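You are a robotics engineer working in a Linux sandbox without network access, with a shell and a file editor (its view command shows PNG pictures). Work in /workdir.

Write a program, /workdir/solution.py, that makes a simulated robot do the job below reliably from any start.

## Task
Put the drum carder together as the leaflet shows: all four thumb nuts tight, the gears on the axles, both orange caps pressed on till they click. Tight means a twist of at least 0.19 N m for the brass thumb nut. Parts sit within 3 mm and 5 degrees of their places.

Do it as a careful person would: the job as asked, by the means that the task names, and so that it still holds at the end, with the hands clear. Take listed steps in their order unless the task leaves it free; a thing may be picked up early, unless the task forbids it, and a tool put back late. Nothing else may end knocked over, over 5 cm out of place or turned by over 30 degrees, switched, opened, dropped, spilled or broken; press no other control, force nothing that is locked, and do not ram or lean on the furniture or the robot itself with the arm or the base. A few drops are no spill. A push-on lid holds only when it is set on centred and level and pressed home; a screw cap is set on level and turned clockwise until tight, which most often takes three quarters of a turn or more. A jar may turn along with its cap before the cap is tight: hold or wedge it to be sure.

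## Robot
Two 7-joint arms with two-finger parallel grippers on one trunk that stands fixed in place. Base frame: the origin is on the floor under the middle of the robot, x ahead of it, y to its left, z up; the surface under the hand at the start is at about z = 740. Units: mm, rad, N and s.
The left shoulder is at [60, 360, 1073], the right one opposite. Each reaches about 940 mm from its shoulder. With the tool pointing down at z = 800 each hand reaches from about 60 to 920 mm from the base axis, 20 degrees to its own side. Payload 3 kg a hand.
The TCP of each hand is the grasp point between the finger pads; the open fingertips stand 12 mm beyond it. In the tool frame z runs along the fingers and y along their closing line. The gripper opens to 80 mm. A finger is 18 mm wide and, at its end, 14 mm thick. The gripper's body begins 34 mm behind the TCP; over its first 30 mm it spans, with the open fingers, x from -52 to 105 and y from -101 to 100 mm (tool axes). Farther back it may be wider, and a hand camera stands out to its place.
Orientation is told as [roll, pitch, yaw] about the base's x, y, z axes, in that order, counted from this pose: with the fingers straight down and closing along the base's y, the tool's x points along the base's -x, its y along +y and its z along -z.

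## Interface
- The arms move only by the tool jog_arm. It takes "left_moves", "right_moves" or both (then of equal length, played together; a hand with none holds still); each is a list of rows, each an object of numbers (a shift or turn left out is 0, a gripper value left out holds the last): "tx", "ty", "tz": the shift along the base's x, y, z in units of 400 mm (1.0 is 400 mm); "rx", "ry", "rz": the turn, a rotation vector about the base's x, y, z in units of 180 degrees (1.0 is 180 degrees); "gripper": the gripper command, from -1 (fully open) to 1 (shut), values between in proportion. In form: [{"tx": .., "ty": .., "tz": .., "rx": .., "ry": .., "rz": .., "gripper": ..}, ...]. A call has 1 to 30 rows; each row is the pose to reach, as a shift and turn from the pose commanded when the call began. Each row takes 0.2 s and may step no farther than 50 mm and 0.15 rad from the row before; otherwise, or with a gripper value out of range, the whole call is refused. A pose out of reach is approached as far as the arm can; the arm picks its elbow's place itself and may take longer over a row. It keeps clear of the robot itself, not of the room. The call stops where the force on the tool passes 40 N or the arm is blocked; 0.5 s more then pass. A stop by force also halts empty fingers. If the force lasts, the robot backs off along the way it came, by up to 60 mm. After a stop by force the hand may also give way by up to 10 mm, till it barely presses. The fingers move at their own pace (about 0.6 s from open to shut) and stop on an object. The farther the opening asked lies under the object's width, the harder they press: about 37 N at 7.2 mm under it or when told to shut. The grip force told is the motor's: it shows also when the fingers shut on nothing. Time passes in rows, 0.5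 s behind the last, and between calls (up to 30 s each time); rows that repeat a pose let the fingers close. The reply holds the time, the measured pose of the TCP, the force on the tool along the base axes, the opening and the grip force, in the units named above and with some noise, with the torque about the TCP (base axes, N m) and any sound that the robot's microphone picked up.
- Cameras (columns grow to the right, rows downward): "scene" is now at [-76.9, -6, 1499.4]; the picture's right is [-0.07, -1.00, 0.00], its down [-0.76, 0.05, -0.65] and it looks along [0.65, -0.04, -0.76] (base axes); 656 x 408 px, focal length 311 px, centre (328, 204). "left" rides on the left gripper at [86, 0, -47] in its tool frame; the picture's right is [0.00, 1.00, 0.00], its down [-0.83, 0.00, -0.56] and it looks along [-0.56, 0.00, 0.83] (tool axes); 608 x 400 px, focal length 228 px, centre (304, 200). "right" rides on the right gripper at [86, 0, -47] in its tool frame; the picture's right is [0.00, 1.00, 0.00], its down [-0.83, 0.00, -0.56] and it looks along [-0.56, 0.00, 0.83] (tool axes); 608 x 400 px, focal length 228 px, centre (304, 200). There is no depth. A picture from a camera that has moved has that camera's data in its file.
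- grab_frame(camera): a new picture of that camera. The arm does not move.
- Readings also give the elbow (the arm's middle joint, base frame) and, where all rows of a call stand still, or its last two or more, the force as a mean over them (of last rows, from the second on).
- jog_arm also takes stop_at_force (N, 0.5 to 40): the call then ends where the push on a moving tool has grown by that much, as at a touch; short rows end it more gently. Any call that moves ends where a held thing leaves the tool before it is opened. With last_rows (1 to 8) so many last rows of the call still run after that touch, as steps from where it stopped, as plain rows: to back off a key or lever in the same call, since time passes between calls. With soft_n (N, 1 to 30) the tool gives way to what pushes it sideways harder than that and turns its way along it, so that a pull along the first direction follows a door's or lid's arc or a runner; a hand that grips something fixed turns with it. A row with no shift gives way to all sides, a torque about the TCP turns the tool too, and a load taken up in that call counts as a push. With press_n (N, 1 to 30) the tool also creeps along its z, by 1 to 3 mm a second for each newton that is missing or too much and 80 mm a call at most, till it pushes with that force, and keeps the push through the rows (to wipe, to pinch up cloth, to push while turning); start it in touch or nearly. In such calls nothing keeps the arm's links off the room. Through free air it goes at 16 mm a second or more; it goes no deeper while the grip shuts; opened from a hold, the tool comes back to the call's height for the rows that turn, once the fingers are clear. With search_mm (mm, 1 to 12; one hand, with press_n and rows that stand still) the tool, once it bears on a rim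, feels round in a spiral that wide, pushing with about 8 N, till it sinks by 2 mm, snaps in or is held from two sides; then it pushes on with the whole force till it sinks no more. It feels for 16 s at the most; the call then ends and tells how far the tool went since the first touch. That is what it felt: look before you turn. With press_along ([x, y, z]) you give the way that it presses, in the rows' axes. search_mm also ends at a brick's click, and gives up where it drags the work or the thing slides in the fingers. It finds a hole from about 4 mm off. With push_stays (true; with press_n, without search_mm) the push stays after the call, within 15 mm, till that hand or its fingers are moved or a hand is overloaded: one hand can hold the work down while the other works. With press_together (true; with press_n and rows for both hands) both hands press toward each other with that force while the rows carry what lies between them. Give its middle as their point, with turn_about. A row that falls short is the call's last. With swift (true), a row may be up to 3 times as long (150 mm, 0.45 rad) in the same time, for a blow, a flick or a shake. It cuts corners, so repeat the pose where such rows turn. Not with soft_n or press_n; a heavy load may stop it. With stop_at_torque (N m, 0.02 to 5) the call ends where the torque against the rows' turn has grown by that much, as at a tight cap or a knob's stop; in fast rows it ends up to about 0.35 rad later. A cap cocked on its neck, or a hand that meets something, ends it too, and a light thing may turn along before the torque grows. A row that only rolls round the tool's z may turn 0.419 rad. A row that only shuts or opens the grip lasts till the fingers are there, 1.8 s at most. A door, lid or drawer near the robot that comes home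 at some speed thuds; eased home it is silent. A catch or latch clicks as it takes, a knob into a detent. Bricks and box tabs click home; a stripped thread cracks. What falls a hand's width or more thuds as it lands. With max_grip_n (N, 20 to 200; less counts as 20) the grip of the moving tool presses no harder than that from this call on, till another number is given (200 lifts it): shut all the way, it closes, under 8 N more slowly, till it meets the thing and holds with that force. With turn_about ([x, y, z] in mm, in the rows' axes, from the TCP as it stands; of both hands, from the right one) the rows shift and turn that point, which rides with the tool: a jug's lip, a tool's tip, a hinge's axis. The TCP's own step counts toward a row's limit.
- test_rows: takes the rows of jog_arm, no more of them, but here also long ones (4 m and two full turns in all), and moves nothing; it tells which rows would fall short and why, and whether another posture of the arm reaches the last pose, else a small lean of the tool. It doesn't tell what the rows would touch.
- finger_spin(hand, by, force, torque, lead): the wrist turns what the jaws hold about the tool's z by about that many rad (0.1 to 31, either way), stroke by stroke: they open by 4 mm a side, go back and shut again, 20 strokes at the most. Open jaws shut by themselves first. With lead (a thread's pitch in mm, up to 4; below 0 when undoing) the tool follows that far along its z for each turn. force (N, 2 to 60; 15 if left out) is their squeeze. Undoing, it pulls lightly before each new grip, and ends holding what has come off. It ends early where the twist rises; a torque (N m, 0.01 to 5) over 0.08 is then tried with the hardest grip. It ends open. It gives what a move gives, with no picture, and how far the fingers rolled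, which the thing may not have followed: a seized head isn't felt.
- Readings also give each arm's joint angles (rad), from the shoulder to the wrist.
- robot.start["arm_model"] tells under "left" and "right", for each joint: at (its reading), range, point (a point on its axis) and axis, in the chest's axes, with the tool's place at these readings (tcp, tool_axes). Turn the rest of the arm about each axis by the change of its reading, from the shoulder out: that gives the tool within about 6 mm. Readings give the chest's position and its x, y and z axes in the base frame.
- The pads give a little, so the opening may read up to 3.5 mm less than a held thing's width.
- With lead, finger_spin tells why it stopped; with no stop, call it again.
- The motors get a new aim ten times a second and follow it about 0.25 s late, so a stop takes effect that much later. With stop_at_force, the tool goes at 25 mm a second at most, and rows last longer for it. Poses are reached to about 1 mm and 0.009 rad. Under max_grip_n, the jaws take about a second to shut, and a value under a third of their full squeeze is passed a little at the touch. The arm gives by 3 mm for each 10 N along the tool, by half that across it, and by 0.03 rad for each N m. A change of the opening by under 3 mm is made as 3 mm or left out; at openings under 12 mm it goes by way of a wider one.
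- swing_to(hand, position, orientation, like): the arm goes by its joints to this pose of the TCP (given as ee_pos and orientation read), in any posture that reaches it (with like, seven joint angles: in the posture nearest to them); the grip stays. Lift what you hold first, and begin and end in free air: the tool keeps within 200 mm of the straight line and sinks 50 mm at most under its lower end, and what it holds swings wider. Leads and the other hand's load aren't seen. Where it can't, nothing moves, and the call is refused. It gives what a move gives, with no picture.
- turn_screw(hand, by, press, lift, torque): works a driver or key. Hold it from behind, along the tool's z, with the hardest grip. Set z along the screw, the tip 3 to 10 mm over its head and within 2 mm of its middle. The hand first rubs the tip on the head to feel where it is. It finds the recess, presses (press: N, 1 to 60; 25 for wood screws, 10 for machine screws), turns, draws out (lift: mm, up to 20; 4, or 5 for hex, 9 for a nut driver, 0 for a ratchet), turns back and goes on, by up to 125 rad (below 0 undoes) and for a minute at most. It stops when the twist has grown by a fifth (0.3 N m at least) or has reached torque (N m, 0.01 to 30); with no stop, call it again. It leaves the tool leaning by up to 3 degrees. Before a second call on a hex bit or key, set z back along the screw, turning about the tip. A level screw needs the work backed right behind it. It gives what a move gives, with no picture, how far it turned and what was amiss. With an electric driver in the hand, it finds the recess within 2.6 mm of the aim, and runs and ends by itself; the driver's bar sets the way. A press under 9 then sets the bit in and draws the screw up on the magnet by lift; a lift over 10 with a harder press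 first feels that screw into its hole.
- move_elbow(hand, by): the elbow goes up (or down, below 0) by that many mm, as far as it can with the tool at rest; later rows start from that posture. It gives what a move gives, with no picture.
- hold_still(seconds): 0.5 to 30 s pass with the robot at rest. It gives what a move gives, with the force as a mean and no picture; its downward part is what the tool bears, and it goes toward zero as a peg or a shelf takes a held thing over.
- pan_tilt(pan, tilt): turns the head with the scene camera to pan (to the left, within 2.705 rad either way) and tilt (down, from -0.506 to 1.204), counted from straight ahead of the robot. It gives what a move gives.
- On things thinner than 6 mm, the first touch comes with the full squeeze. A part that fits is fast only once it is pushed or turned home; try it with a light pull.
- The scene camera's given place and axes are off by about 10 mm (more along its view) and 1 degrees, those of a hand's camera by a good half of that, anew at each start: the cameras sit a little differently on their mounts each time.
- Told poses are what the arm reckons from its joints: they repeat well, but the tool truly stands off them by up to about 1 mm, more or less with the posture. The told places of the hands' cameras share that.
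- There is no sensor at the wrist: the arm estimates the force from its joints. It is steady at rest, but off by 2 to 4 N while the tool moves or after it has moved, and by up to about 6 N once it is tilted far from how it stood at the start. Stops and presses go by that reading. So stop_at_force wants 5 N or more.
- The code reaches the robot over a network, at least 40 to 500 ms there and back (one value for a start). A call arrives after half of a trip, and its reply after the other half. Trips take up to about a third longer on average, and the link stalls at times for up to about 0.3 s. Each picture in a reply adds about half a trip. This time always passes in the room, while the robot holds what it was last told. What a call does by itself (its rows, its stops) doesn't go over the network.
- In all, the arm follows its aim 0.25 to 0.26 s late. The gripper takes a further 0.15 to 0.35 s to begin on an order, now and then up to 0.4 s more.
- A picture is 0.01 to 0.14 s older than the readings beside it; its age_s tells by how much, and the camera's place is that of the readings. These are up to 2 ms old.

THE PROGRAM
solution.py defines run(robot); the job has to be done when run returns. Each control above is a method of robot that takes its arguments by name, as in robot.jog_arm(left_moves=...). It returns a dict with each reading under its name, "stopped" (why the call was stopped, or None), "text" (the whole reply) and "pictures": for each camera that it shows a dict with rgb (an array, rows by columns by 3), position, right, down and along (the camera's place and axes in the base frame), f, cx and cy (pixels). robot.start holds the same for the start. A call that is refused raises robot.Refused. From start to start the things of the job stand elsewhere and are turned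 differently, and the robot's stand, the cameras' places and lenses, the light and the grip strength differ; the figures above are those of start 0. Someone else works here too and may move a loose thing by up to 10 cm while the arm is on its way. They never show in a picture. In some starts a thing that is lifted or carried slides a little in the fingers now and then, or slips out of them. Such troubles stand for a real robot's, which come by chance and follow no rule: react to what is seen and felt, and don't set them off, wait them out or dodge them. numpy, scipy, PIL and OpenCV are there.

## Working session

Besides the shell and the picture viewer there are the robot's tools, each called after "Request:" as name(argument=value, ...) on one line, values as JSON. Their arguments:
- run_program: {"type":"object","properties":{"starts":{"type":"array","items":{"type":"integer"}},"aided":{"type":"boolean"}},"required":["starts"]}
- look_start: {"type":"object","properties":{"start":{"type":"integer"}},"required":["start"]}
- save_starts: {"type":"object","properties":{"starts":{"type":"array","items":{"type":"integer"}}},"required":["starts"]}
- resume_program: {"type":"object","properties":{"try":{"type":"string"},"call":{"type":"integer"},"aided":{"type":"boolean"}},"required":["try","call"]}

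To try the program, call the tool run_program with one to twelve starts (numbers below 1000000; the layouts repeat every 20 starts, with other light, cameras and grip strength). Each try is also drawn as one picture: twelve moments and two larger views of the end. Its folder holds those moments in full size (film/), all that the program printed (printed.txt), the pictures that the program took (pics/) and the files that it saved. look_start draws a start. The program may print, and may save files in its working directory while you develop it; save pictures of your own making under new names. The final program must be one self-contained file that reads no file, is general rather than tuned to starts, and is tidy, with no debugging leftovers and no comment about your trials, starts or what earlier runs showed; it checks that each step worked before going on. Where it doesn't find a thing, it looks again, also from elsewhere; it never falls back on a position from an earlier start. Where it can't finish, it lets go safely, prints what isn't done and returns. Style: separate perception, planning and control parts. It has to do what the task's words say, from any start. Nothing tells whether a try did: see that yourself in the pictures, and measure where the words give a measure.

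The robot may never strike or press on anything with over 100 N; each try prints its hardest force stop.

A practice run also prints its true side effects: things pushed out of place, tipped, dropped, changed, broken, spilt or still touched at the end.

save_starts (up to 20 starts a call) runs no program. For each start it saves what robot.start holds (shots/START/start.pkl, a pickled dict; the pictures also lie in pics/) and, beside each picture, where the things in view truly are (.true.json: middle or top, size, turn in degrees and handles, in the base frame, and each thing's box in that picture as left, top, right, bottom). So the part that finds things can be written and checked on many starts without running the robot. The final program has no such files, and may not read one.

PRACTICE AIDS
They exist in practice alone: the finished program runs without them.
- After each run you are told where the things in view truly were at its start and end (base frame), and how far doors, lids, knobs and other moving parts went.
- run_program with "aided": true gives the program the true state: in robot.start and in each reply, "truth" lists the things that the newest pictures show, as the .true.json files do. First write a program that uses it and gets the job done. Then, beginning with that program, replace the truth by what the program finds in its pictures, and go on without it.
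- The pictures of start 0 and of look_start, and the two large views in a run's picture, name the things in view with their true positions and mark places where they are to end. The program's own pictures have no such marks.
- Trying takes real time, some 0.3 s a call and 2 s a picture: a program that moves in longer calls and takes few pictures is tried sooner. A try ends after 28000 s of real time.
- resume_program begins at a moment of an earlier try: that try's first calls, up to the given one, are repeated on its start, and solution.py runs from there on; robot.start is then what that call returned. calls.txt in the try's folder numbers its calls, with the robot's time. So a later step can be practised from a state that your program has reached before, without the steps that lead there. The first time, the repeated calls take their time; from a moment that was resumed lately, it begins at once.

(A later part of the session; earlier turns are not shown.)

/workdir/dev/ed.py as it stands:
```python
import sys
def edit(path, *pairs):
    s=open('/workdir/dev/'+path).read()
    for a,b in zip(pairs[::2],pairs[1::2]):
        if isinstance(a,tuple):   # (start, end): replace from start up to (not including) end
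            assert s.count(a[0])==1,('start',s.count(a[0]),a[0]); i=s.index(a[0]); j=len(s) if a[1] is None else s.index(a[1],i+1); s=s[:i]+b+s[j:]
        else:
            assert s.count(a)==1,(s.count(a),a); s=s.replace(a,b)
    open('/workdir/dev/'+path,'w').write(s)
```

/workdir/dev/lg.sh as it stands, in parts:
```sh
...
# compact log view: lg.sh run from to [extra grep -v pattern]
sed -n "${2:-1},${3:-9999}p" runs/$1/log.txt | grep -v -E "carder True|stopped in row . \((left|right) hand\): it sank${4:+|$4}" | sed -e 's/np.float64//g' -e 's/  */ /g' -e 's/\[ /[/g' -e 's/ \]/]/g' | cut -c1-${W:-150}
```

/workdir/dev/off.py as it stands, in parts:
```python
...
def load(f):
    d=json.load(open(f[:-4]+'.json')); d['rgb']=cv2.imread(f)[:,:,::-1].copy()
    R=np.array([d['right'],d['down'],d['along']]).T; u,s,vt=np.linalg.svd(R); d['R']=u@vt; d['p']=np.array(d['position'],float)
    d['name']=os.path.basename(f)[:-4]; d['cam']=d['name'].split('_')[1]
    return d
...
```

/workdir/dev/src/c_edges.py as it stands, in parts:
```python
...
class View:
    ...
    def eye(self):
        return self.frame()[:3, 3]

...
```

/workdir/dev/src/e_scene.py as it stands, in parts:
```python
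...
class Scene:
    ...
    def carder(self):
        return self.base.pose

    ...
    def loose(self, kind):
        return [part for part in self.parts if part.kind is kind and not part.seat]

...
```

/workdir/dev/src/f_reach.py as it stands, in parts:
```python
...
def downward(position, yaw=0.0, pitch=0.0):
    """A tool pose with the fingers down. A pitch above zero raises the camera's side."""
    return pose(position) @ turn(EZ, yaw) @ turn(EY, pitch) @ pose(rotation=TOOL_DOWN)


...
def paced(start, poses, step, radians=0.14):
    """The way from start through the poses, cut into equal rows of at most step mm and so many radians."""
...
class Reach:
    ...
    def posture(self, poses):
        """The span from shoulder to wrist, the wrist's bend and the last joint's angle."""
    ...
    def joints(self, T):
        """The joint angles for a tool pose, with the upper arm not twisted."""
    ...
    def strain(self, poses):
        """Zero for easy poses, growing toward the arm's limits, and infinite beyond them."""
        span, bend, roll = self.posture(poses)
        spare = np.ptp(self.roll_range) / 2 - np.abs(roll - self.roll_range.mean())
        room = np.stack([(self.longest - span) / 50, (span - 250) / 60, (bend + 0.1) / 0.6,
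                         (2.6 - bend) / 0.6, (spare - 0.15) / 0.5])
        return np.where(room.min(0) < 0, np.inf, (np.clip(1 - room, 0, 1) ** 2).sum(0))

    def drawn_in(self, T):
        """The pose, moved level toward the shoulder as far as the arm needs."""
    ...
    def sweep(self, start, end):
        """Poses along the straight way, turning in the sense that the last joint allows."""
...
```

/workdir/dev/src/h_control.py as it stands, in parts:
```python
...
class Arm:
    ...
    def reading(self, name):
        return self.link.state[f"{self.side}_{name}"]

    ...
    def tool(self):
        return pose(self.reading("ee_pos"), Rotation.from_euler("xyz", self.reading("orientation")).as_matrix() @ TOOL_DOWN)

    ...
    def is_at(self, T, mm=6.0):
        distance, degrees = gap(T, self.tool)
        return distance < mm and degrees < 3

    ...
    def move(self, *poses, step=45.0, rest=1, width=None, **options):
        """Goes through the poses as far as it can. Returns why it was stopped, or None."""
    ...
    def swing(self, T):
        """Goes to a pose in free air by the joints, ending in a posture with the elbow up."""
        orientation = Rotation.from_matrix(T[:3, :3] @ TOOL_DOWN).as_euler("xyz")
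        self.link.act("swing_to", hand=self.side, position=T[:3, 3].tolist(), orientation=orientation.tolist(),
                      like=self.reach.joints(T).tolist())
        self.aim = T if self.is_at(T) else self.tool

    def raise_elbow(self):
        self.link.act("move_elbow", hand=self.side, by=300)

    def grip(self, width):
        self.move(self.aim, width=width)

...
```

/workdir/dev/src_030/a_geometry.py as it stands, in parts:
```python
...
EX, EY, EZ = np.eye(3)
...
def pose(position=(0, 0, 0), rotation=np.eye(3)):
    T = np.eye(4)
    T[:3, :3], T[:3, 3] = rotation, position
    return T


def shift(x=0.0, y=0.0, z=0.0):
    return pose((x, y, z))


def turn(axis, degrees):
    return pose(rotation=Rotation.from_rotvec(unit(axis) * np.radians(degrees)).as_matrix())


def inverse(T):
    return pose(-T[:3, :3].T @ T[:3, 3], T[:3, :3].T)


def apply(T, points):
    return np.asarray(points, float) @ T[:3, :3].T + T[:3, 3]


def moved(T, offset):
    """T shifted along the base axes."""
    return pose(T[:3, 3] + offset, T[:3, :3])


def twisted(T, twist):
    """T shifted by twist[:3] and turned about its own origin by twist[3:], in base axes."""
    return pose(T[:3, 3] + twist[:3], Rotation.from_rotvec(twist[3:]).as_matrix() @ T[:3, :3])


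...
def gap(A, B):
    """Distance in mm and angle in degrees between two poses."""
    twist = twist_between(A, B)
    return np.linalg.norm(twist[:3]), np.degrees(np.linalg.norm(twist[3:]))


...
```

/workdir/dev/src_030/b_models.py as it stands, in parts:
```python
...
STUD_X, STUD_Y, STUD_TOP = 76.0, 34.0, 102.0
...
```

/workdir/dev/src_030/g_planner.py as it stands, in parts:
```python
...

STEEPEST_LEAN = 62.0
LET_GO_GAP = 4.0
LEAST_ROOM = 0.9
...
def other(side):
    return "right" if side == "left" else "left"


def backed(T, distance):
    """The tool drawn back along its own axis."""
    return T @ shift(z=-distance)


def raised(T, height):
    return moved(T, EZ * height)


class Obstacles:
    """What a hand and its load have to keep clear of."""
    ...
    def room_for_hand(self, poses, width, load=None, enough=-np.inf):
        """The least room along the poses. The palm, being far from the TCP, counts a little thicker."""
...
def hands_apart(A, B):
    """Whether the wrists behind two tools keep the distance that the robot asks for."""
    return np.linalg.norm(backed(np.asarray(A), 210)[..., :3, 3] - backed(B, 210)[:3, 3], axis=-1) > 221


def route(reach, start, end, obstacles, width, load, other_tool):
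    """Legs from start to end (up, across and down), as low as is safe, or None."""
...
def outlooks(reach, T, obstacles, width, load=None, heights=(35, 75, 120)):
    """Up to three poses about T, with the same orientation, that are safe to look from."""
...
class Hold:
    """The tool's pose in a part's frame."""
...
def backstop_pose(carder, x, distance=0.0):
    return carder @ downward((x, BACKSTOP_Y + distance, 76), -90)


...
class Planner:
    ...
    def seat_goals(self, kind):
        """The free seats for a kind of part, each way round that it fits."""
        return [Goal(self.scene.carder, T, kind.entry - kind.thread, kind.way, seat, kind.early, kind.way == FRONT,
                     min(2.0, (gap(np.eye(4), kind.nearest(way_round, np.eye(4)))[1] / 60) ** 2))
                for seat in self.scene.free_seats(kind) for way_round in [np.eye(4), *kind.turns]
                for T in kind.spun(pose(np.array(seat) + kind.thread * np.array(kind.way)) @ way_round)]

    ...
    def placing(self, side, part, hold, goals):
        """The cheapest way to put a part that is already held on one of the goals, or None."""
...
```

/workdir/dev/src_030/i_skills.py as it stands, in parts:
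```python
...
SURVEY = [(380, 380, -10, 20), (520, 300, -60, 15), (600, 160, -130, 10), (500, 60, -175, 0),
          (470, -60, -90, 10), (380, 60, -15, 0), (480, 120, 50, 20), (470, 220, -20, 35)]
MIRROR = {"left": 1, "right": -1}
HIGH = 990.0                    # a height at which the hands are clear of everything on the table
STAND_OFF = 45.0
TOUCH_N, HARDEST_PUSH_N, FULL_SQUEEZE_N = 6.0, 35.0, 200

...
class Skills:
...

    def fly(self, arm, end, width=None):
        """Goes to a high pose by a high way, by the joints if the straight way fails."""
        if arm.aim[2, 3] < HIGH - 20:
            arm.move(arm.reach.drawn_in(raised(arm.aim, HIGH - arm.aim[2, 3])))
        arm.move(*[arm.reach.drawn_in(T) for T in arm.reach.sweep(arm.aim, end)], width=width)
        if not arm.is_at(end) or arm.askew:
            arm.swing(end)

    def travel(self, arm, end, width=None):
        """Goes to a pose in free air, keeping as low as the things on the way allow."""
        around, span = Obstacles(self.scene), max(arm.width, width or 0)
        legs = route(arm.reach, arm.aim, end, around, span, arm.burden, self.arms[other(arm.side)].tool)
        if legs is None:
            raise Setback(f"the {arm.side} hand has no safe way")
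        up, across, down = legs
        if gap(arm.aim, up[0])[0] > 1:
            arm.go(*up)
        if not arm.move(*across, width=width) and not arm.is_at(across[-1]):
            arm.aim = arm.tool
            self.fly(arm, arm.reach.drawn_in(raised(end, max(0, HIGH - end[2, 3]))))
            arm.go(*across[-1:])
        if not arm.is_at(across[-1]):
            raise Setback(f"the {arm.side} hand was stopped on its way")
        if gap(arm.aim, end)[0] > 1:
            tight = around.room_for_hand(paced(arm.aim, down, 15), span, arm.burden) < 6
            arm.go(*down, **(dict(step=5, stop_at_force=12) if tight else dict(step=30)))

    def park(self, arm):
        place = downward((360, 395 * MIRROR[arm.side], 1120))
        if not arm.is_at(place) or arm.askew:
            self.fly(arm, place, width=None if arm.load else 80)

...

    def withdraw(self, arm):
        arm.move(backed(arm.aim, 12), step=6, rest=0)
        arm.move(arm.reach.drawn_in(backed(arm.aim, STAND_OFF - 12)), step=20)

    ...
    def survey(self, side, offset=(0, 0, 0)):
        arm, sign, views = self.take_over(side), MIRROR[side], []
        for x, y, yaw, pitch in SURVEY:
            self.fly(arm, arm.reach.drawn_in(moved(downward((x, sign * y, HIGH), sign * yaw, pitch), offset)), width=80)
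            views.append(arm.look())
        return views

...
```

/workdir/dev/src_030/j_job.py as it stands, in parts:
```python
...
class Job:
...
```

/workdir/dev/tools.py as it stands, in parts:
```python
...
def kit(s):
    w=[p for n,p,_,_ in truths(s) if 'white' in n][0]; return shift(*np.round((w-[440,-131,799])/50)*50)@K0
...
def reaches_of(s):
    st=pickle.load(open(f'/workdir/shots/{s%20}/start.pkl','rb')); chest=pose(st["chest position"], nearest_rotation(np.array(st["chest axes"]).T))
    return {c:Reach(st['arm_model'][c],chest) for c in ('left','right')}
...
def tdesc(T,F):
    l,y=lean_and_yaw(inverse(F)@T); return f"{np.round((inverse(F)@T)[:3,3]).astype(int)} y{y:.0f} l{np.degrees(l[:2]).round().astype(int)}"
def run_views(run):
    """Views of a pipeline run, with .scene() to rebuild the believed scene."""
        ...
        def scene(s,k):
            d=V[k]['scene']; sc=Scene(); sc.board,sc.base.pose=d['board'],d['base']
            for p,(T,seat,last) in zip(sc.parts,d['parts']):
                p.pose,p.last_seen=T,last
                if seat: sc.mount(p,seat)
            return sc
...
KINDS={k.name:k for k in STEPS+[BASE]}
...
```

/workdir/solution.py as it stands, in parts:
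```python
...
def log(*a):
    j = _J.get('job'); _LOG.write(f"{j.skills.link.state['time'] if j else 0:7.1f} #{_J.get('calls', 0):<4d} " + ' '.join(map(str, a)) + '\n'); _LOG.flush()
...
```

```bash
cd /workdir && cat > /tmp/f2.py <<'EOF'
exec(open('dev/tools.py').read())
for run,call in [('204',231),('205',184),('207',539),('217',244),('204',1248)]:
    V=run_views('030_start'+run); k=next(i for i,d in enumerate(V.data) if d['call']>=call); d=V.data[k]; side=d['side']
    n=next(i for i in range(k+1,len(V)) if V.data[i]['side']==side); name,T=V.data[n]['load']; kind=KINDS[name]
    sc=V.scene(n); part=[p for p in sc.loose(kind) if p.pose is None][0]; R=reaches_of(int(run)); pl=Planner(sc,R); reach=R[side]
    start=reach.drawn_in(raised(V[k].tool,60)); w=V.data[n]['width']; load=(kind.shape,T)
    put=pl.placing(side,part,Hold(inverse(T),w),pl.seat_goals(kind)); goal=put.goal
    lowest = apply(goal.pose(goal.entry + 12), kind.shape.points)[:, 2].min()
    clear=raised(goal.pose(goal.entry+12)@inverse(T),max(0,sc.carder[2,3]+STUD_TOP+12-lowest))
    ob=Obstacles(sc); P=outlooks(reach,clear,ob,w,load,(15,45,80))[:2]; oth=downward((360,-395*MIRROR[side],1120))
    print(run,name,side,tdesc(start,sc.carder),'room',ob.room_for_hand([start],w,load))
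    for E in P:
        r=route(reach,start,E,ob,w,load,oth)
        print('   ',tdesc(E,sc.carder),r and tdesc(r[0][0],sc.carder),'room %.1f'%ob.room_for_hand([E],w,load),np.round(reach.posture(E),2),np.round(reach.posture(start),2))
        if not r:
            for h in (0,60,120,180):
                a,b=(X if X[2,3]>=start[2,3]+h else reach.drawn_in(raised(X,start[2,3]+h-X[2,3])) for X in (start,E)); ac=[reach.drawn_in(X) for X in reach.sweep(a,b)[:-1]]+[b]
                print('      ',h,np.isfinite(reach.strain(ac[:-1]+[E])).all(),hands_apart(ac,oth).all(),'%.1f'%ob.room_for_hand([a]+paced(a,ac,20,.1),w,load),'%.1f'%ob.room_for_hand(paced(b,[E],15),w,load))
EOF
python /tmp/f2.py
```

```text
204 small drum left [ 243 -146   73] y90 l[0 0] room 27.5
    [-96   0 152] y90 l[0 0] [ 243 -146  133] y90 l[0 0] room 27.5 [538.85   0.82   0.11] [539.8    0.67   0.7 ]
    [ -6   0 152] y90 l[0 0] [ 243 -146  133] y90 l[0 0] room 27.5 [555.2    0.84   0.25] [539.8    0.67   0.7 ]
205 small drum right [ 242 -149   72] y90 l[-5  0] room 27.5
    [-95   1 152] y90 l[-5 10] [ 242 -149  132] y90 l[-5  0] room 27.5 [567.06   0.79   0.7 ] [258.44   0.39   0.48]
    [ -5   1 152] y90 l[-5 10] [ 242 -149  132] y90 l[-5  0] room 27.5 [504.73   0.71   0.58] [258.44   0.39   0.48]
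207 thumb nut right [ -93 -247   55] y169 l[0 0] room 27.5
    [-115   57  144] y60 l[0 0] [ -93 -247  115] y169 l[0 0] room 27.5 [675.16   1.11   1.31] [483.09   0.54  -0.23]
    [-37  12 144] y60 l[0 0] [ -93 -247   85] y169 l[0 0] room 27.5 [588.79   0.89   1.28] [483.09   0.54  -0.23]
217 small drum right [ 239 -151   71] y-90 l[-5  0] room 27.5
    [ -6   0 151] y-90 l[-5 10] [ 239 -150  131] y-90 l[-5  0] room 27.5 [596.68   0.88  -2.59] [354.65   0.48  -2.69]
    [-96   0 151] y-90 l[-5 10] [ 239 -150  131] y-90 l[-5  0] room 27.5 [654.87   1.    -2.47] [354.65   0.48  -2.69]
204 axle cap left [-231 -138   58] y-87 l[29  1] room 27.5
    [  63 -118  144] y-90 l[30  0] [-231 -138   58] y-87 l[29  1] room 27.5 [389.59   0.12  -2.03] [458.41  -0.     0.44]
    [ -27 -118  144] y-90 l[30  0] [-231 -138   58] y-87 l[29  1] room 27.5 [360.02   0.    -2.19] [458.41  -0.     0.44]
```

```bash
cd /workdir && grep -n "" runs/030_start205/log.txt | sed -n '/#1002 /,/#1046 /p' | grep -v "carder True\|follow\|it sank" | cut -c1-170 | sed -e 's/  */ /g' -e 's/np.float64//g' -e 's/^[0-9]*: //' | head -40; grep -n "" runs/030_start204/log.txt | sed -n '/#1219 /,/#1227 /p' | cut -c1-170; sed -n '1030,1040p' runs/030_start205/calls.txt | cut -c1-250
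cat > /tmp/f3.py <<'EOF'
exec(open('dev/tools.py').read())
def chain(R,q):
    arm=np.eye(4); P=[]
    for (p,a),c in zip(R.hinges,np.degrees(q-R.angles)):
        P.append(apply(arm,p)); arm=arm@pose(p)@turn(a,c)@pose(-p)
    T=arm@R.tool
    return dict(fore=(P[3],P[4]),link=(P[4],P[6]),hand=(backed(T,210)[:3,3],backed(T,100)[:3,3])),P,T
def sd(A,B):
    t=np.linspace(0,1,30)[:,None]; a=A[0]+t*(A[1]-A[0]); b=B[0]+t*(B[1]-B[0]); return np.linalg.norm(a[:,None]-b,axis=-1).min()
def rep(tag,R,TL,TR,qL=None,qR=None):
    qL=R['left'].joints(TL) if qL is None else np.array(qL); qR=R['right'].joints(TR) if qR is None else np.array(qR)
    L,_,_=chain(R['left'],qL); Q,_,_=chain(R['right'],qR)
    print(tag,qL,qR,'\n    ',' '.join(f'{a[0]}{b[0]}={sd(L[a],Q[b]):.0f}' for a in L for b in Q))
if __name__=='__main__':
    R=reaches_of(4); _,P,T=chain(R['left'],R['left'].angles); print([apply(inverse(T),p).round() for p in P])
    for run,k,x,bx,y in [('204',314,-51,0,-92),('205',255,-51,0,-97)]:
        V=run_views('030_start'+run); C=V.scene(k).carder; R=reaches_of(int(run)); print(C[:3,3])
        rep(run,R,backstop_pose(C,bx),C@twisted(downward((x,y,64),-90),np.r_[0,0,0,np.radians(20),0,0]))
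    R=reaches_of(205); rep('205 park',R,None,downward((360,-395,1120)),qL=[0.91, 0.88, 0.3, 1.39, -0.31, 0.92, -2.16])
    R=reaches_of(207); rep('207 park',R,None,downward((360,-395,1120)),qL=[1.05, 0.94, 0.07, 1.26, -0.15, 0.9, 0.86])
    V=run_views('030_start204'); C=V.scene(326).carder; R=reaches_of(204)
    rep('204 2nd',R,C@twisted(downward((18,-118,64),-90),np.r_[0,0,0,np.radians(30),0,0]),None,qR=[-0.46, 1.46, 1.48, 1.63, -1.45, 1.47, -1.63])
    V=run_views('030_start205'); C=V.scene(209).carder; R=reaches_of(205)
    for q in ([0.29, 0.98, 0.64, 1.17, -0.58, 1.16, -2.54],[0.1, 1.12, 1.08, 1.15, -0.94, 1.36, -2.4],[0.2, 1.06, 0.86, 1.1, -0.76, 1.28, -2.49]): rep('205 white',R,None,V[209].tool,qL=q)
EOF
python /tmp/f3.py
```

```text
1816.8 #1002 trace 2 r0.79 [-52.6 -59.4 57.6 -0.3 -30.2 -0.1] v 248
1816.8 #1002 MOUNTED white gear (-51.0, -59, 56.5)
1816.8 #1002 == axle cap
1816.8 #1002 PLAN axle cap right pick [-165 -132 17] y-89 l[20 0] o33 | put [-51 -92 64] y-90 l[20 0] short 0.0 bs 0 seat 
1835.5 #1012 grip 16.1 err [ 0.4 0.3 0.1 0.1 0. -0.2]
1841.2 #1019 in hand [1. 0.1 3.4] 0.82 [0.4 0.6 3.8] 0.90 [ 0.6 -0.5 -0.3] 0.82 v 254 
1844.5 #1021 in hand [1. 0.1 3.4] 0.82 [0.1 0.9 3.9] 0.90 [ 0.9 -0.8 -0.4] 0.82 v 255 
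1844.5 #1021 axle shift -0.1
1865.0 #1032 lined up [ -0.3 -15.2 0.1 -0.3 0.1 -0.1] F [ 0.3 1.9 -3.4]
1868.5 #1033 push [-0.3 -5. -0.1 -0.3 -0.2 -0. ] F [-0.3 2.2 -3. ]
1869.6 #1034 push [-0.4 -5.1 -0.1 -0.3 -0.2 -0. ] F [-0.5 2.4 -3. ]
1870.6 #1035 push [-0.4 -5.1 -0.1 -0.3 -0.2 -0. ] F [-0.5 2.4 -2.9]
1871.7 #1036 push [-0.4 -5.1 -0.1 -0.3 -0.2 -0. ] F [-0.5 2.4 -2.8]
1872.7 #1037 push [-0.4 -5.1 -0. -0.3 -0.2 -0. ] F [-0.5 2.4 -2.8]
1873.8 #1038 push [-0.4 -5.1 -0. -0.3 -0.2 -0. ] F [-0.5 2.4 -2.8]
1874.8 #1039 push [-0.4 -5.1 -0. -0.3 -0.2 -0. ] F [-0.5 2.4 -2.8]
1875.8 #1040 push [-0.4 -5.1 -0. -0.3 -0.2 -0. ] F [-0.5 2.5 -2.9]
1876.9 #1041 push [-0.4 -5.1 -0. -0.3 -0.2 -0. ] F [-0.5 2.5 -2.7]
1877.9 #1042 push [-0.4 -5.1 -0. -0.3 -0.2 -0. ] F [-0.5 2.5 -2.8]
1879.0 #1043 push [-0.4 -5.1 -0. -0.3 -0.2 -0. ] F [-0.4 2.5 -2.8]
1880.0 #1044 push [-0.4 -5.1 -0. -0.3 -0.2 -0. ] F [-0.4 2.4 -2.7]
1881.0 #1045 push [-0.4 -5.1 -0. -0.3 -0.2 -0. ] F [-0.5 2.6 -2.8]
1882.1 #1046 push [-0.4 -5.1 -0. -0.3 -0.2 -0. ] F [-0.4 2.6 -2.8]
527: 2322.0 #1219    lined up [ -0.1 -15.5   0.1   0.6  -0.6   0.3] F [-2.  -2.  -0.5]
528: 2325.0 #1220    push [-0.3 -2.1 -0.   0.3 -0.6  0.3] F [-2.1 -2.1 -1. ]
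529: 2326.0 #1221    push [-0.4 -1.7 -0.2  0.2 -0.6  0.4] F [-4.9 -1.4 -0.9]
530: 2327.0 #1222    push [-0.6 -1.3 -0.3  0.2 -0.6  0.4] F [-7.8 -0.8 -1. ]
531: 2328.0 #1223    HEARD heard: snap
532: 2328.0 #1223    push [-0.4 -0.1 -0.8  0.2 -0.7  0.4] F [-10.2  -1.3  -0.3]
533: 2329.0 #1224    push [-0.4 -0.  -0.8  0.3 -0.7  0.2] F [-6.5 -1.5 -0.5]
534: 2329.0 #1224    letting go [-0.4 -0.  -0.8  0.3 -0.7  0.2] F [-6.5 -1.5 -0.5]
535: 2333.8 #1227    off by [8.7 0.1] right [1.22, 0.55, -0.41, 1.97, -0.26, 0.55, -1.7] [527.91, 0.63, -1.6]
1030 1862.3 s jog_arm
1031 1863.3 s jog_arm
1032 1865.0 s jog_arm
1033 1868.5 s jog_arm
1034 1869.6 s jog_arm
1035 1870.6 s jog_arm
1036 1871.7 s jog_arm
1037 1872.7 s jog_arm
1038 1873.8 s jog_arm
1039 1874.8 s jog_arm
1040 1875.8 s jog_arm
[array([462.,  62.,   3.]), array([462.,  62.,   3.]), array([ 539.,   66., -304.]), array([ 460.,   55., -324.]), array([  87.,   10., -207.]), array([  87.,   10., -207.]), array([  -0.,   -0., -100.])]
[591.01   5.97 765.36]
204 [ 0.57  0.71  0.    1.64 -0.    0.79 -2.92] [ 0.8   0.59  0.    1.93 -0.63  0.57 -1.46] 
     ff=109 fl=109 fh=90 lf=133 ll=126 lh=132 hf=208 hl=185 hh=185
[589.97 -91.92 766.92]
205 [ 0.68  0.89  0.    1.31 -0.    0.94 -2.78] [ 0.66  0.43  0.    2.21 -0.78  0.42 -1.45] 
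     ff=121 fl=117 fh=80 lf=144 ll=135 lh=138 hf=212 hl=189 hh=190
205 park [ 0.91  0.88  0.3   1.39 -0.31  0.92 -2.16] [-0.12 -0.83  0.    2.66  0.    1.31 -0.12] 
     ff=338 fl=252 fh=252 lf=338 ll=252 lh=252 hf=309 hl=198 hh=198
207 park [ 1.05  0.94  0.07  1.26 -0.15  0.9   0.86] [-0.12 -0.83  0.    2.67 -0.    1.31 -0.12] 
     ff=343 fl=249 fh=249 lf=344 ll=249 lh=249 hf=321 hl=201 hh=201
204 2nd [ 0.89  0.45  0.    2.44  0.89 -0.33 -3.53] [-0.46  1.46  1.48  1.63 -1.45  1.47 -1.63] 
     ff=360 fl=347 fh=349 lf=281 ll=228 lh=228 hf=280 hl=228 hh=228
205 white [ 0.29  0.98  0.64  1.17 -0.58  1.16 -2.54] [ 0.78  0.63  0.    1.69 -0.23  1.3  -0.35] 
     ff=56 fl=60 fh=119 lf=156 ll=156 lh=186 hf=241 hl=230 hh=232
205 white [ 0.1   1.12  1.08  1.15 -0.94  1.36 -2.4 ] [ 0.78  0.63  0.    1.69 -0.23  1.3  -0.35] 
     ff=77 fl=79 fh=124 lf=164 ll=165 lh=200 hf=238 hl=231 hh=240
205 white [ 0.2   1.06  0.86  1.1  -0.76  1.28 -2.49] [ 0.78  0.63  0.    1.69 -0.23  1.3  -0.35] 
     ff=70 fl=71 fh=121 lf=167 ll=167 lh=197 hf=246 hl=237 hh=242
```

```bash
cd /workdir && python - <<'EOF'
import sys; sys.path.insert(0,'dev')
from ed import edit
edit('src/i_skills.py',
("    def fly(self, arm, end, width=None):", "        around, span = Obstacles(self.scene)"),
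'''    def fly(self, arm, end):
        """Goes to a high pose by the joints, which keeps the elbow up, or in a straight line if that is refused."""
        if arm.aim[2, 3] < HIGH - 20:
            arm.move(arm.reach.drawn_in(raised(arm.aim, HIGH - arm.aim[2, 3])), rest=0)
        try:
            arm.swing(end)
        except Setback:
            arm.move(*[arm.reach.drawn_in(T) for T in arm.reach.sweep(arm.aim, end)])
            if arm.askew:
                arm.swing(arm.aim)

    def travel(self, arm, end, width=None):
        """Goes to a pose in free air. A load is kept as low as the things on the way allow."""
        distance, degrees = gap(arm.aim, end)
        above = arm.reach.drawn_in(raised(end, max(0, HIGH - end[2, 3])))
        if arm.askew:
            arm.raise_elbow()
        if not arm.load and (distance > 250 or degrees > 65 or arm.askew):
            self.fly(arm, above)
''',
"            self.fly(arm, arm.reach.drawn_in(raised(end, max(0, HIGH - end[2, 3]))))\n", "            self.fly(arm, above)\n",
("        place = downward((360, 395", "    def withdraw"),
'''        if not arm.is_at(PARKED[arm.side]) or arm.askew:
            self.fly(arm, PARKED[arm.side])

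    def take_over(self, side):
        """The arm of that side, with the other one out of its way."""
        self.park(self.arms[other(side)])
        return self.arms[side]

''',
"        for x, y, yaw, pitch in SURVEY:\n", "        arm.grip(80)\n        for x, y, yaw, pitch in SURVEY:\n",
"sign * yaw, pitch), offset)), width=80)", "sign * yaw, pitch), offset)))",
"MIRROR = {\"left\": 1, \"right\": -1}\n", "")
edit('src/g_planner.py',
"STEEPEST_LEAN = 62.0\n", "MIRROR = {\"left\": 1, \"right\": -1}\nPARKED = {side: downward((360, 395 * sign, 1120)) for side, sign in MIRROR.items()}\nSTEEPEST_LEAN = 62.0\n")
EOF
cat > dev/x2.py <<'EOF'
def _x(job):
    sk=job.skills; L=sk.link; A=sk.arms; _J['quiet']=1
    w=np.array([t.get('middle',t.get('position')) for t in L.state['truth'] if 'white' in t['name']][0],float)
    C=shift(*np.round((w-[440,-131,799])/50)*50)@pose((640,-160,0))@turn(EZ,-108)@shift(-17,-.5,767+55)
    log('carder',C[:3,3]); out=[]
    q=lambda a: np.array(a.reading('joint angles')).round(2).tolist()
    def high(a,T): return a.reach.drawn_in(raised(T,max(0,1000-T[2,3])))
    last=None
    for side,x,xb,th,ph in [('left',-51,12,15,0),('left',-51,12,25,0),('left',-51,12,35,0),('left',-51,12,15,-25),('left',-51,12,25,-25),('left',18,-12,25,0),('left',18,-12,35,0),('left',18,-12,20,25),('left',18,-12,30,25),
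                            ('right',18,-12,25,0),('right',18,-12,35,0),('right',18,-12,25,25),('right',-51,12,35,0)]:
        p,b=A[side],A[other(side)]
        try:
            T=C@shift(x,-92,64)@turn(EY,ph)@turn(EX,th)@downward((0,0,0),-90); B=backstop_pose(C,xb); out_=-C[:3,1]
            sk.park(b)
            H=moved(T,25*out_); sk.fly(p,high(p,H)); p.move(H); q0=q(p)
            sk.fly(b,high(b,moved(B,-25*out_))); ok=b.is_at(high(b,moved(B,-25*out_))); b.move(moved(B,-7*out_),B); eb=gap(b.tool,B)[0]
            s=p.move(moved(T,-45*out_),step=8); got=(T[:3,3]-p.tool[:3,3])@out_
            log('TRY',side,x,th,ph,'swung',ok,'backstop off %.1f'%eb,'pushed to %.1f'%got,'ang %.1f'%gap(T,p.tool)[1],'\n      hover',q0,'push',q(p),'back',q(b),np.round(p.reach.posture(T),2).tolist())
            out.append((side,x,th,ph,got,eb,q(A['left']),q(A['right']))); pickle.dump((L.robot.start['arm_model'],out),open('x2.pkl','wb'))
            p.aim=p.tool; p.move(H); b.aim=b.tool; b.move(moved(B,-25*out_),high(b,moved(B,-25*out_)))
        except Setback as e: log('TRY',side,x,th,ph,'setback',e)
    a=A['right']; sk.park(A['left']); sk.park(a)
    T=downward((600,-100,1000),170); a.move(*a.reach.sweep(a.aim,T)); log('rows',q(a)); a.raise_elbow(); log('raised',q(a),gap(a.tool,T),L.state['text'][-200:])
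Job.assemble=_x
EOF
python - <<'EOF'
import json,glob
print(json.load(open(glob.glob('/workdir/shots/4/pics/*scene.true.json')[0])) if glob.glob('/workdir/shots/4/pics/*scene.true.json') else glob.glob('/workdir/shots/4/*'))
EOF
python - <<'EOF'
exec(open('/workdir/dev/tools.py').read())
print([(s,tuple((kit(s)@shift(-17,0,0))[:2,3].round().astype(int).tolist())) for s in range(20)])
EOF
```

```text
{'time_s': 0.0, 'things': [{'name': 'carder side wall', 'centre': [677.0, 282.0, 781.0], 'size': [176.0, 14.0, 62.0], 'yaw': -18.0, 'tilt': 0, 'foot_top_z': [750.0, 811.0], 'box': [218, 125, 252, 177]}, {'name': 'green bearing rail', 'centre': [648.0, 195.0, 761.0], 'size': [176.0, 14.0, 14.0], 'yaw': -18.0, 'tilt': 0, 'foot_top_z': [754.0, 768.0], 'box': [249, 141, 277, 183]}, {'name': 'carder side wall', 'centre': [662.0, 238.0, 781.0], 'size': [176.0, 14.0, 62.0], 'yaw': -18.0, 'tilt': 0, 'foot_top_z': [750.0, 811.0], 'box': [232, 128, 265, 180]}, {'name': 'green bearing rail', 'centre': [636.0, 157.0, 761.0], 'size': [176.0, 14.0, 14.0], 'yaw': -18.0, 'tilt': 0, 'foot_top_z': [754.0, 768.0], 'box': [262, 144, 289, 186]}, {'name': 'carder feed chute', 'centre': [382.0, 332.0, 765.0], 'size': [58.0, 50.0, 44.0], 'yaw': 106.0, 'tilt': 9, 'foot_top_z': [738.0, 792.0], 'box': [187, 218, 213, 243]}, {'name': 'large carding drum', 'centre': [539.0, -199.0, 797.0], 'size': [93.0, 93.0, 133.0], 'yaw': -108.0, 'tilt': 90, 'foot_top_z': [746.0, 848.0], 'box': [380, 158, 415, 198]}, {'name': 'small carding drum', 'centre': [355.0, -170.0, 777.0], 'size': [41.0, 41.0, 133.0], 'yaw': -108.0, 'tilt': 90, 'foot_top_z': [754.0, 800.0], 'box': [385, 217, 404, 262]}, {'name': 'packer brush bar', 'centre': [450.0, 202.0, 759.0], 'size': [21.0, 88.0, 10.0], 'yaw': -108.0, 'tilt': 0, 'foot_top_z':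 [754.0, 764.0], 'box': [245, 200, 264, 228]}, {'name': 'red drum guard', 'centre': [467.0, 254.0, 759.0], 'size': [35.0, 88.0, 10.0], 'yaw': -108.0, 'tilt': 0, 'foot_top_z': [754.0, 764.0], 'box': [223, 194, 246, 221]}, {'name': 'large white gear', 'centre': [390.0, 19.0, 799.0], 'size': [90.0, 90.0, 36.0], 'yaw': -108.0, 'tilt': 90, 'foot_top_z': [752.0, 846.0], 'box': [302, 209, 338, 235]}, {'name': 'black crank gear', 'centre': [345.0, -72.0, 787.0], 'size': [44.0, 68.0, 66.0], 'yaw': -108.0, 'tilt': 90, 'foot_top_z': [752.0, 822.0], 'box': [348, 225, 368, 258]}, {'name': 'brass thumb nut', 'centre': [433.0, -26.0, 754.0], 'size': [26.0, 26.0, 14.0], 'yaw': -86.0, 'tilt': 0, 'foot_top_z': [747.0, 761.0], 'box': [332, 214, 341, 223]}, {'name': 'brass thumb nut', 'centre': [369.0, 218.0, 751.0], 'size': [26.0, 26.0, 14.0], 'yaw': 39.0, 'tilt': 44, 'foot_top_z': [733.0, 769.0], 'box': [239, 235, 249, 245]}, {'name': 'brass thumb nut', 'centre': [507.0, 319.0, 754.0], 'size': [26.0, 26.0, 14.0], 'yaw': -126.0, 'tilt': 0, 'foot_top_z': [747.0, 761.0], 'box': [211, 193, 221, 202]}, {'name': 'brass thumb nut', 'centre': [353.0, 172.0, 752.0], 'size': [26.0, 26.0, 14.0], 'yaw': -47.0, 'tilt': 50, 'foot_top_z': [735.0, 768.0], 'box': [256, 240, 266, 250]}, {'name': 'orange axle cap', 'centre': [549.0, 268.0, 755.0], 'size': [18.0, 18.0, 17.0], 'yaw': -108.0, 'tilt': 90, 'foot_top_z': [744.0, 767.0], 'box': [232, 183, 240, 190]}]}
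[(0, (645, -144)), (1, (645, -44)), (2, (595, -94)), (3, (645, 56)), (4, (595, 6)), (5, (595, -94)), (6, (695, -44)), (7, (645, -94)), (8, (595, -144)), (9, (645, -94)), (10, (595, -44)), (11, (645, 6)), (12, (595, -44)), (13, (695, -44)), (14, (645, -144)), (15, (595, -44)), (16, (595, -94)), (17, (695, -94)), (18, (645, -144)), (19, (595, 6))]
```

```bash
cd /workdir && sed -i "s/t.get('middle',t.get('position'))/t['centre']/; s/for t in L.state\['truth'\] if/for t in (L.state['truth']['things'] if isinstance(L.state['truth'],dict) else L.state['truth']) if/" dev/x2.py && cat dev/build.sh && sh dev/build.sh dev/x2.py && python -c "import solution" && rm -f log.txt
```

```text
cat /workdir/dev/src/*.py /workdir/dev/hooks.py ${1:-/dev/null} > /workdir/solution.py && python -c "import ast;ast.parse(open('/workdir/solution.py').read())"
```

Request:
run_program(starts=[203,108,217,204], aided=true)

```text
start 203: the program ran to its end; ended at 281 s after 122 calls; force stops 0; side effects: none; picture: runs/031_start203/film.png
truly, at the start (base frame, mm): carder side wall middle [727.0, 332.0, 781.0], turned -18.0 degrees; green bearing rail middle [698.0, 246.0, 761.0], turned -18.0 degrees; carder side wall middle [712.0, 288.0, 781.0], turned -18.0 degrees; green bearing rail middle [686.0, 208.0, 761.0], turned -18.0 degrees; carder feed chute middle [541.0, 377.0, 769.0], turned -108.0 degrees; large carding drum middle [589.0, -149.0, 797.0], turned -108.0 degrees; small carding drum middle [405.0, -120.0, 777.0], turned -108.0 degrees; packer brush bar middle [500.0, 252.0, 759.0], turned -108.0 degrees; red drum guard middle [516.0, 304.0, 759.0], turned -108.0 degrees; large white gear middle [440.0, 69.0, 799.0], turned -108.0 degrees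; black crank gear middle [395.0, -22.0, 787.0], turned -108.0 degrees; brass thumb nut middle [470.0, -19.0, 754.0], turned 81.0 degrees; brass thumb nut middle [441.0, 310.0, 754.0], turned -179.0 degrees; brass thumb nut middle [445.0, 192.0, 754.0], turned -70.0 degrees; brass thumb nut middle [487.0, 143.0, 754.0], turned -108.0 degrees; orange axle cap middle [599.0, 318.0, 755.0], turned -108.0 degrees
truly, at the end (base frame, mm): carder side wall middle [727.0, 332.0, 781.0], turned -18.0 degrees; green bearing rail middle [698.0, 246.0, 761.0], turned -18.0 degrees; carder side wall middle [712.0, 288.0, 781.0], turned -18.0 degrees; green bearing rail middle [686.0, 208.0, 761.0], turned -18.0 degrees; carder feed chute middle [541.0, 377.0, 769.0], turned -108.0 degrees; large carding drum middle [589.0, -149.0, 797.0], turned -108.0 degrees; small carding drum middle [405.0, -120.0, 777.0], turned -108.0 degrees; packer brush bar middle [500.0, 252.0, 759.0], turned -108.0 degrees; red drum guard middle [516.0, 304.0, 759.0], turned -108.0 degrees; large white gear middle [440.0, 69.0, 799.0], turned -108.0 degrees; black crank gear middle [395.0, -22.0, 787.0], turned -108.0 degrees; brass thumb nut middle [470.0, -19.0, 754.0], turned 81.0 degrees; brass thumb nut middle [441.0, 310.0, 754.0], turned -179.0 degrees; brass thumb nut middle [445.0, 192.0, 754.0], turned -70.0 degrees; brass thumb nut middle [487.0, 143.0, 754.0], turned -108.0 degrees; orange axle cap middle [599.0, 318.0, 755.0], turned -108.0 degrees
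Not on the carder: side wall, side wall, feed chute, small drum, large drum, bearing rail, bearing rail, drum guard, brush bar, thumb nut, thumb nut, thumb nut, thumb nut, crank gear, white gear, axle cap, axle cap.

start 108: the program ran to its end; ended at 307 s after 122 calls; force stops 0; side effects: none; picture: runs/031_start108/film.png
truly, at the start (base frame, mm): carder side wall middle [677.0, 132.0, 781.0], turned -18.0 degrees; green bearing rail middle [648.0, 46.0, 761.0], turned -18.0 degrees; carder side wall middle [662.0, 88.0, 781.0], turned -18.0 degrees; green bearing rail middle [636.0, 8.0, 761.0], turned -18.0 degrees; carder feed chute middle [369.0, 141.0, 762.0], turned -64.0 degrees; large carding drum middle [539.0, -349.0, 797.0], turned -108.0 degrees; small carding drum middle [355.0, -320.0, 777.0], turned -108.0 degrees; packer brush bar middle [450.0, 52.0, 759.0], turned -108.0 degrees; red drum guard middle [466.0, 104.0, 759.0], turned -108.0 degrees; large white gear middle [390.0, -131.0, 799.0], turned -108.0 degrees; black crank gear middle [345.0, -222.0, 787.0], turned -108.0 degrees; brass thumb nut middle [401.0, 12.0, 754.0], turned -108.0 degrees; brass thumb nut middle [383.0, -42.0, 754.0], turned 153.0 degrees; brass thumb nut middle [428.0, -157.0, 754.0], turned -88.0 degrees; brass thumb nut middle [369.0, 75.0, 750.0], turned 107.0 degrees; orange axle cap middle [549.0, 118.0, 755.0], turned -108.0 degrees
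truly, at the end (base frame, mm): carder side wall middle [677.0, 132.0, 781.0], turned -18.0 degrees; green bearing rail middle [648.0, 46.0, 761.0], turned -18.0 degrees; carder side wall middle [662.0, 88.0, 781.0], turned -18.0 degrees; green bearing rail middle [636.0, 8.0, 761.0], turned -18.0 degrees; carder feed chute middle [369.0, 141.0, 762.0], turned -64.0 degrees; large carding drum middle [539.0, -349.0, 797.0], turned -108.0 degrees; small carding drum middle [355.0, -320.0, 777.0], turned -108.0 degrees; packer brush bar middle [450.0, 52.0, 759.0], turned -108.0 degrees; red drum guard middle [466.0, 104.0, 759.0], turned -108.0 degrees; large white gear middle [390.0, -131.0, 799.0], turned -108.0 degrees; black crank gear middle [345.0, -222.0, 787.0], turned -108.0 degrees; brass thumb nut middle [401.0, 12.0, 754.0], turned -108.0 degrees; brass thumb nut middle [383.0, -42.0, 754.0], turned 153.0 degrees; brass thumb nut middle [428.0, -157.0, 754.0], turned -88.0 degrees; brass thumb nut middle [369.0, 75.0, 750.0], turned 107.0 degrees; orange axle cap middle [549.0, 118.0, 755.0], turned -108.0 degrees
Not on the carder: side wall, side wall, feed chute, small drum, large drum, bearing rail, bearing rail, drum guard, brush bar, thumb nut, thumb nut, thumb nut, thumb nut, crank gear, white gear, axle cap, axle cap.

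start 217: the program ran to its end; ended at 269 s after 126 calls; force stops 0; side effects: none; picture: runs/031_start217/film.png
truly, at the start (base frame, mm): carder side wall middle [777.0, 182.0, 781.0], turned -18.0 degrees; green bearing rail middle [748.0, 95.0, 761.0], turned -18.0 degrees; carder side wall middle [762.0, 138.0, 781.0], turned -18.0 degrees; green bearing rail middle [736.0, 57.0, 761.0], turned -18.0 degrees; carder feed chute middle [473.0, 241.0, 762.0], turned 102.0 degrees; large carding drum middle [639.0, -299.0, 797.0], turned -108.0 degrees; small carding drum middle [455.0, -270.0, 777.0], turned -108.0 degrees; packer brush bar middle [550.0, 102.0, 759.0], turned -108.0 degrees; red drum guard middle [567.0, 154.0, 759.0], turned -108.0 degrees; large white gear middle [490.0, -81.0, 799.0], turned -108.0 degrees; black crank gear middle [445.0, -172.0, 787.0], turned -108.0 degrees; brass thumb nut middle [480.0, 37.0, 754.0], turned -157.0 degrees; brass thumb nut middle [446.0, 53.0, 750.0], turned 60.0 degrees; brass thumb nut middle [500.0, -186.0, 754.0], turned 66.0 degrees; brass thumb nut middle [538.0, -12.0, 754.0], turned 29.0 degrees; orange axle cap middle [649.0, 168.0, 755.0], turned -108.0 degrees
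truly, at the end (base frame, mm): carder side wall middle [777.0, 182.0, 781.0], turned -18.0 degrees; green bearing rail middle [748.0, 95.0, 761.0], turned -18.0 degrees; carder side wall middle [762.0, 138.0, 781.0], turned -18.0 degrees; green bearing rail middle [736.0, 57.0, 761.0], turned -18.0 degrees; carder feed chute middle [473.0, 241.0, 762.0], turned 102.0 degrees; large carding drum middle [639.0, -299.0, 797.0], turned -108.0 degrees; small carding drum middle [455.0, -270.0, 777.0], turned -108.0 degrees; packer brush bar middle [550.0, 102.0, 759.0], turned -108.0 degrees; red drum guard middle [567.0, 154.0, 759.0], turned -108.0 degrees; large white gear middle [490.0, -81.0, 799.0], turned -108.0 degrees; black crank gear middle [445.0, -172.0, 787.0], turned -108.0 degrees; brass thumb nut middle [480.0, 37.0, 754.0], turned -157.0 degrees; brass thumb nut middle [446.0, 53.0, 750.0], turned 60.0 degrees; brass thumb nut middle [500.0, -186.0, 754.0], turned 66.0 degrees; brass thumb nut middle [538.0, -12.0, 754.0], turned 29.0 degrees; orange axle cap middle [649.0, 168.0, 755.0], turned -108.0 degrees
Not on the carder: side wall, side wall, feed chute, small drum, large drum, bearing rail, bearing rail, drum guard, brush bar, thumb nut, thumb nut, thumb nut, thumb nut, crank gear, white gear, axle cap, axle cap.

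start 204: the program ran to its end; ended at 285 s after 122 calls; force stops 0; side effects: none; picture: runs/031_start204/film.png
truly, at the start (base frame, mm): carder side wall middle [677.0, 282.0, 781.0], turned -18.0 degrees; green bearing rail middle [648.0, 196.0, 761.0], turned -18.0 degrees; carder side wall middle [662.0, 238.0, 781.0], turned -18.0 degrees; green bearing rail middle [636.0, 158.0, 761.0], turned -18.0 degrees; carder feed chute middle [382.0, 332.0, 765.0], turned 106.0 degrees; large carding drum middle [539.0, -199.0, 797.0], turned -108.0 degrees; small carding drum middle [355.0, -170.0, 777.0], turned -108.0 degrees; packer brush bar middle [450.0, 202.0, 759.0], turned -108.0 degrees; red drum guard middle [466.0, 254.0, 759.0], turned -108.0 degrees; large white gear middle [390.0, 19.0, 799.0], turned -108.0 degrees; black crank gear middle [345.0, -72.0, 787.0], turned -108.0 degrees; brass thumb nut middle [433.0, -26.0, 754.0], turned -86.0 degrees; brass thumb nut middle [369.0, 218.0, 751.0], turned 39.0 degrees; brass thumb nut middle [507.0, 319.0, 754.0], turned -126.0 degrees; brass thumb nut middle [353.0, 172.0, 752.0], turned -47.0 degrees; orange axle cap middle [549.0, 268.0, 755.0], turned -108.0 degrees
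truly, at the end (base frame, mm): carder side wall middle [677.0, 282.0, 781.0], turned -18.0 degrees; green bearing rail middle [648.0, 196.0, 761.0], turned -18.0 degrees; carder side wall middle [662.0, 238.0, 781.0], turned -18.0 degrees; green bearing rail middle [636.0, 158.0, 761.0], turned -18.0 degrees; carder feed chute middle [382.0, 332.0, 765.0], turned 106.0 degrees; large carding drum middle [539.0, -199.0, 797.0], turned -108.0 degrees; small carding drum middle [355.0, -170.0, 777.0], turned -108.0 degrees; packer brush bar middle [450.0, 202.0, 759.0], turned -108.0 degrees; red drum guard middle [466.0, 254.0, 759.0], turned -108.0 degrees; large white gear middle [390.0, 19.0, 799.0], turned -108.0 degrees; black crank gear middle [345.0, -72.0, 787.0], turned -108.0 degrees; brass thumb nut middle [433.0, -26.0, 754.0], turned -86.0 degrees; brass thumb nut middle [369.0, 218.0, 751.0], turned 39.0 degrees; brass thumb nut middle [507.0, 319.0, 754.0], turned -126.0 degrees; brass thumb nut middle [353.0, 172.0, 752.0], turned -47.0 degrees; orange axle cap middle [549.0, 268.0, 755.0], turned -108.0 degrees
Not on the carder: side wall, side wall, feed chute, small drum, large drum, bearing rail, bearing rail, drum guard, brush bar, thumb nut, thumb nut, thumb nut, thumb nut, crank gear, white gear, axle cap, axle cap.
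```

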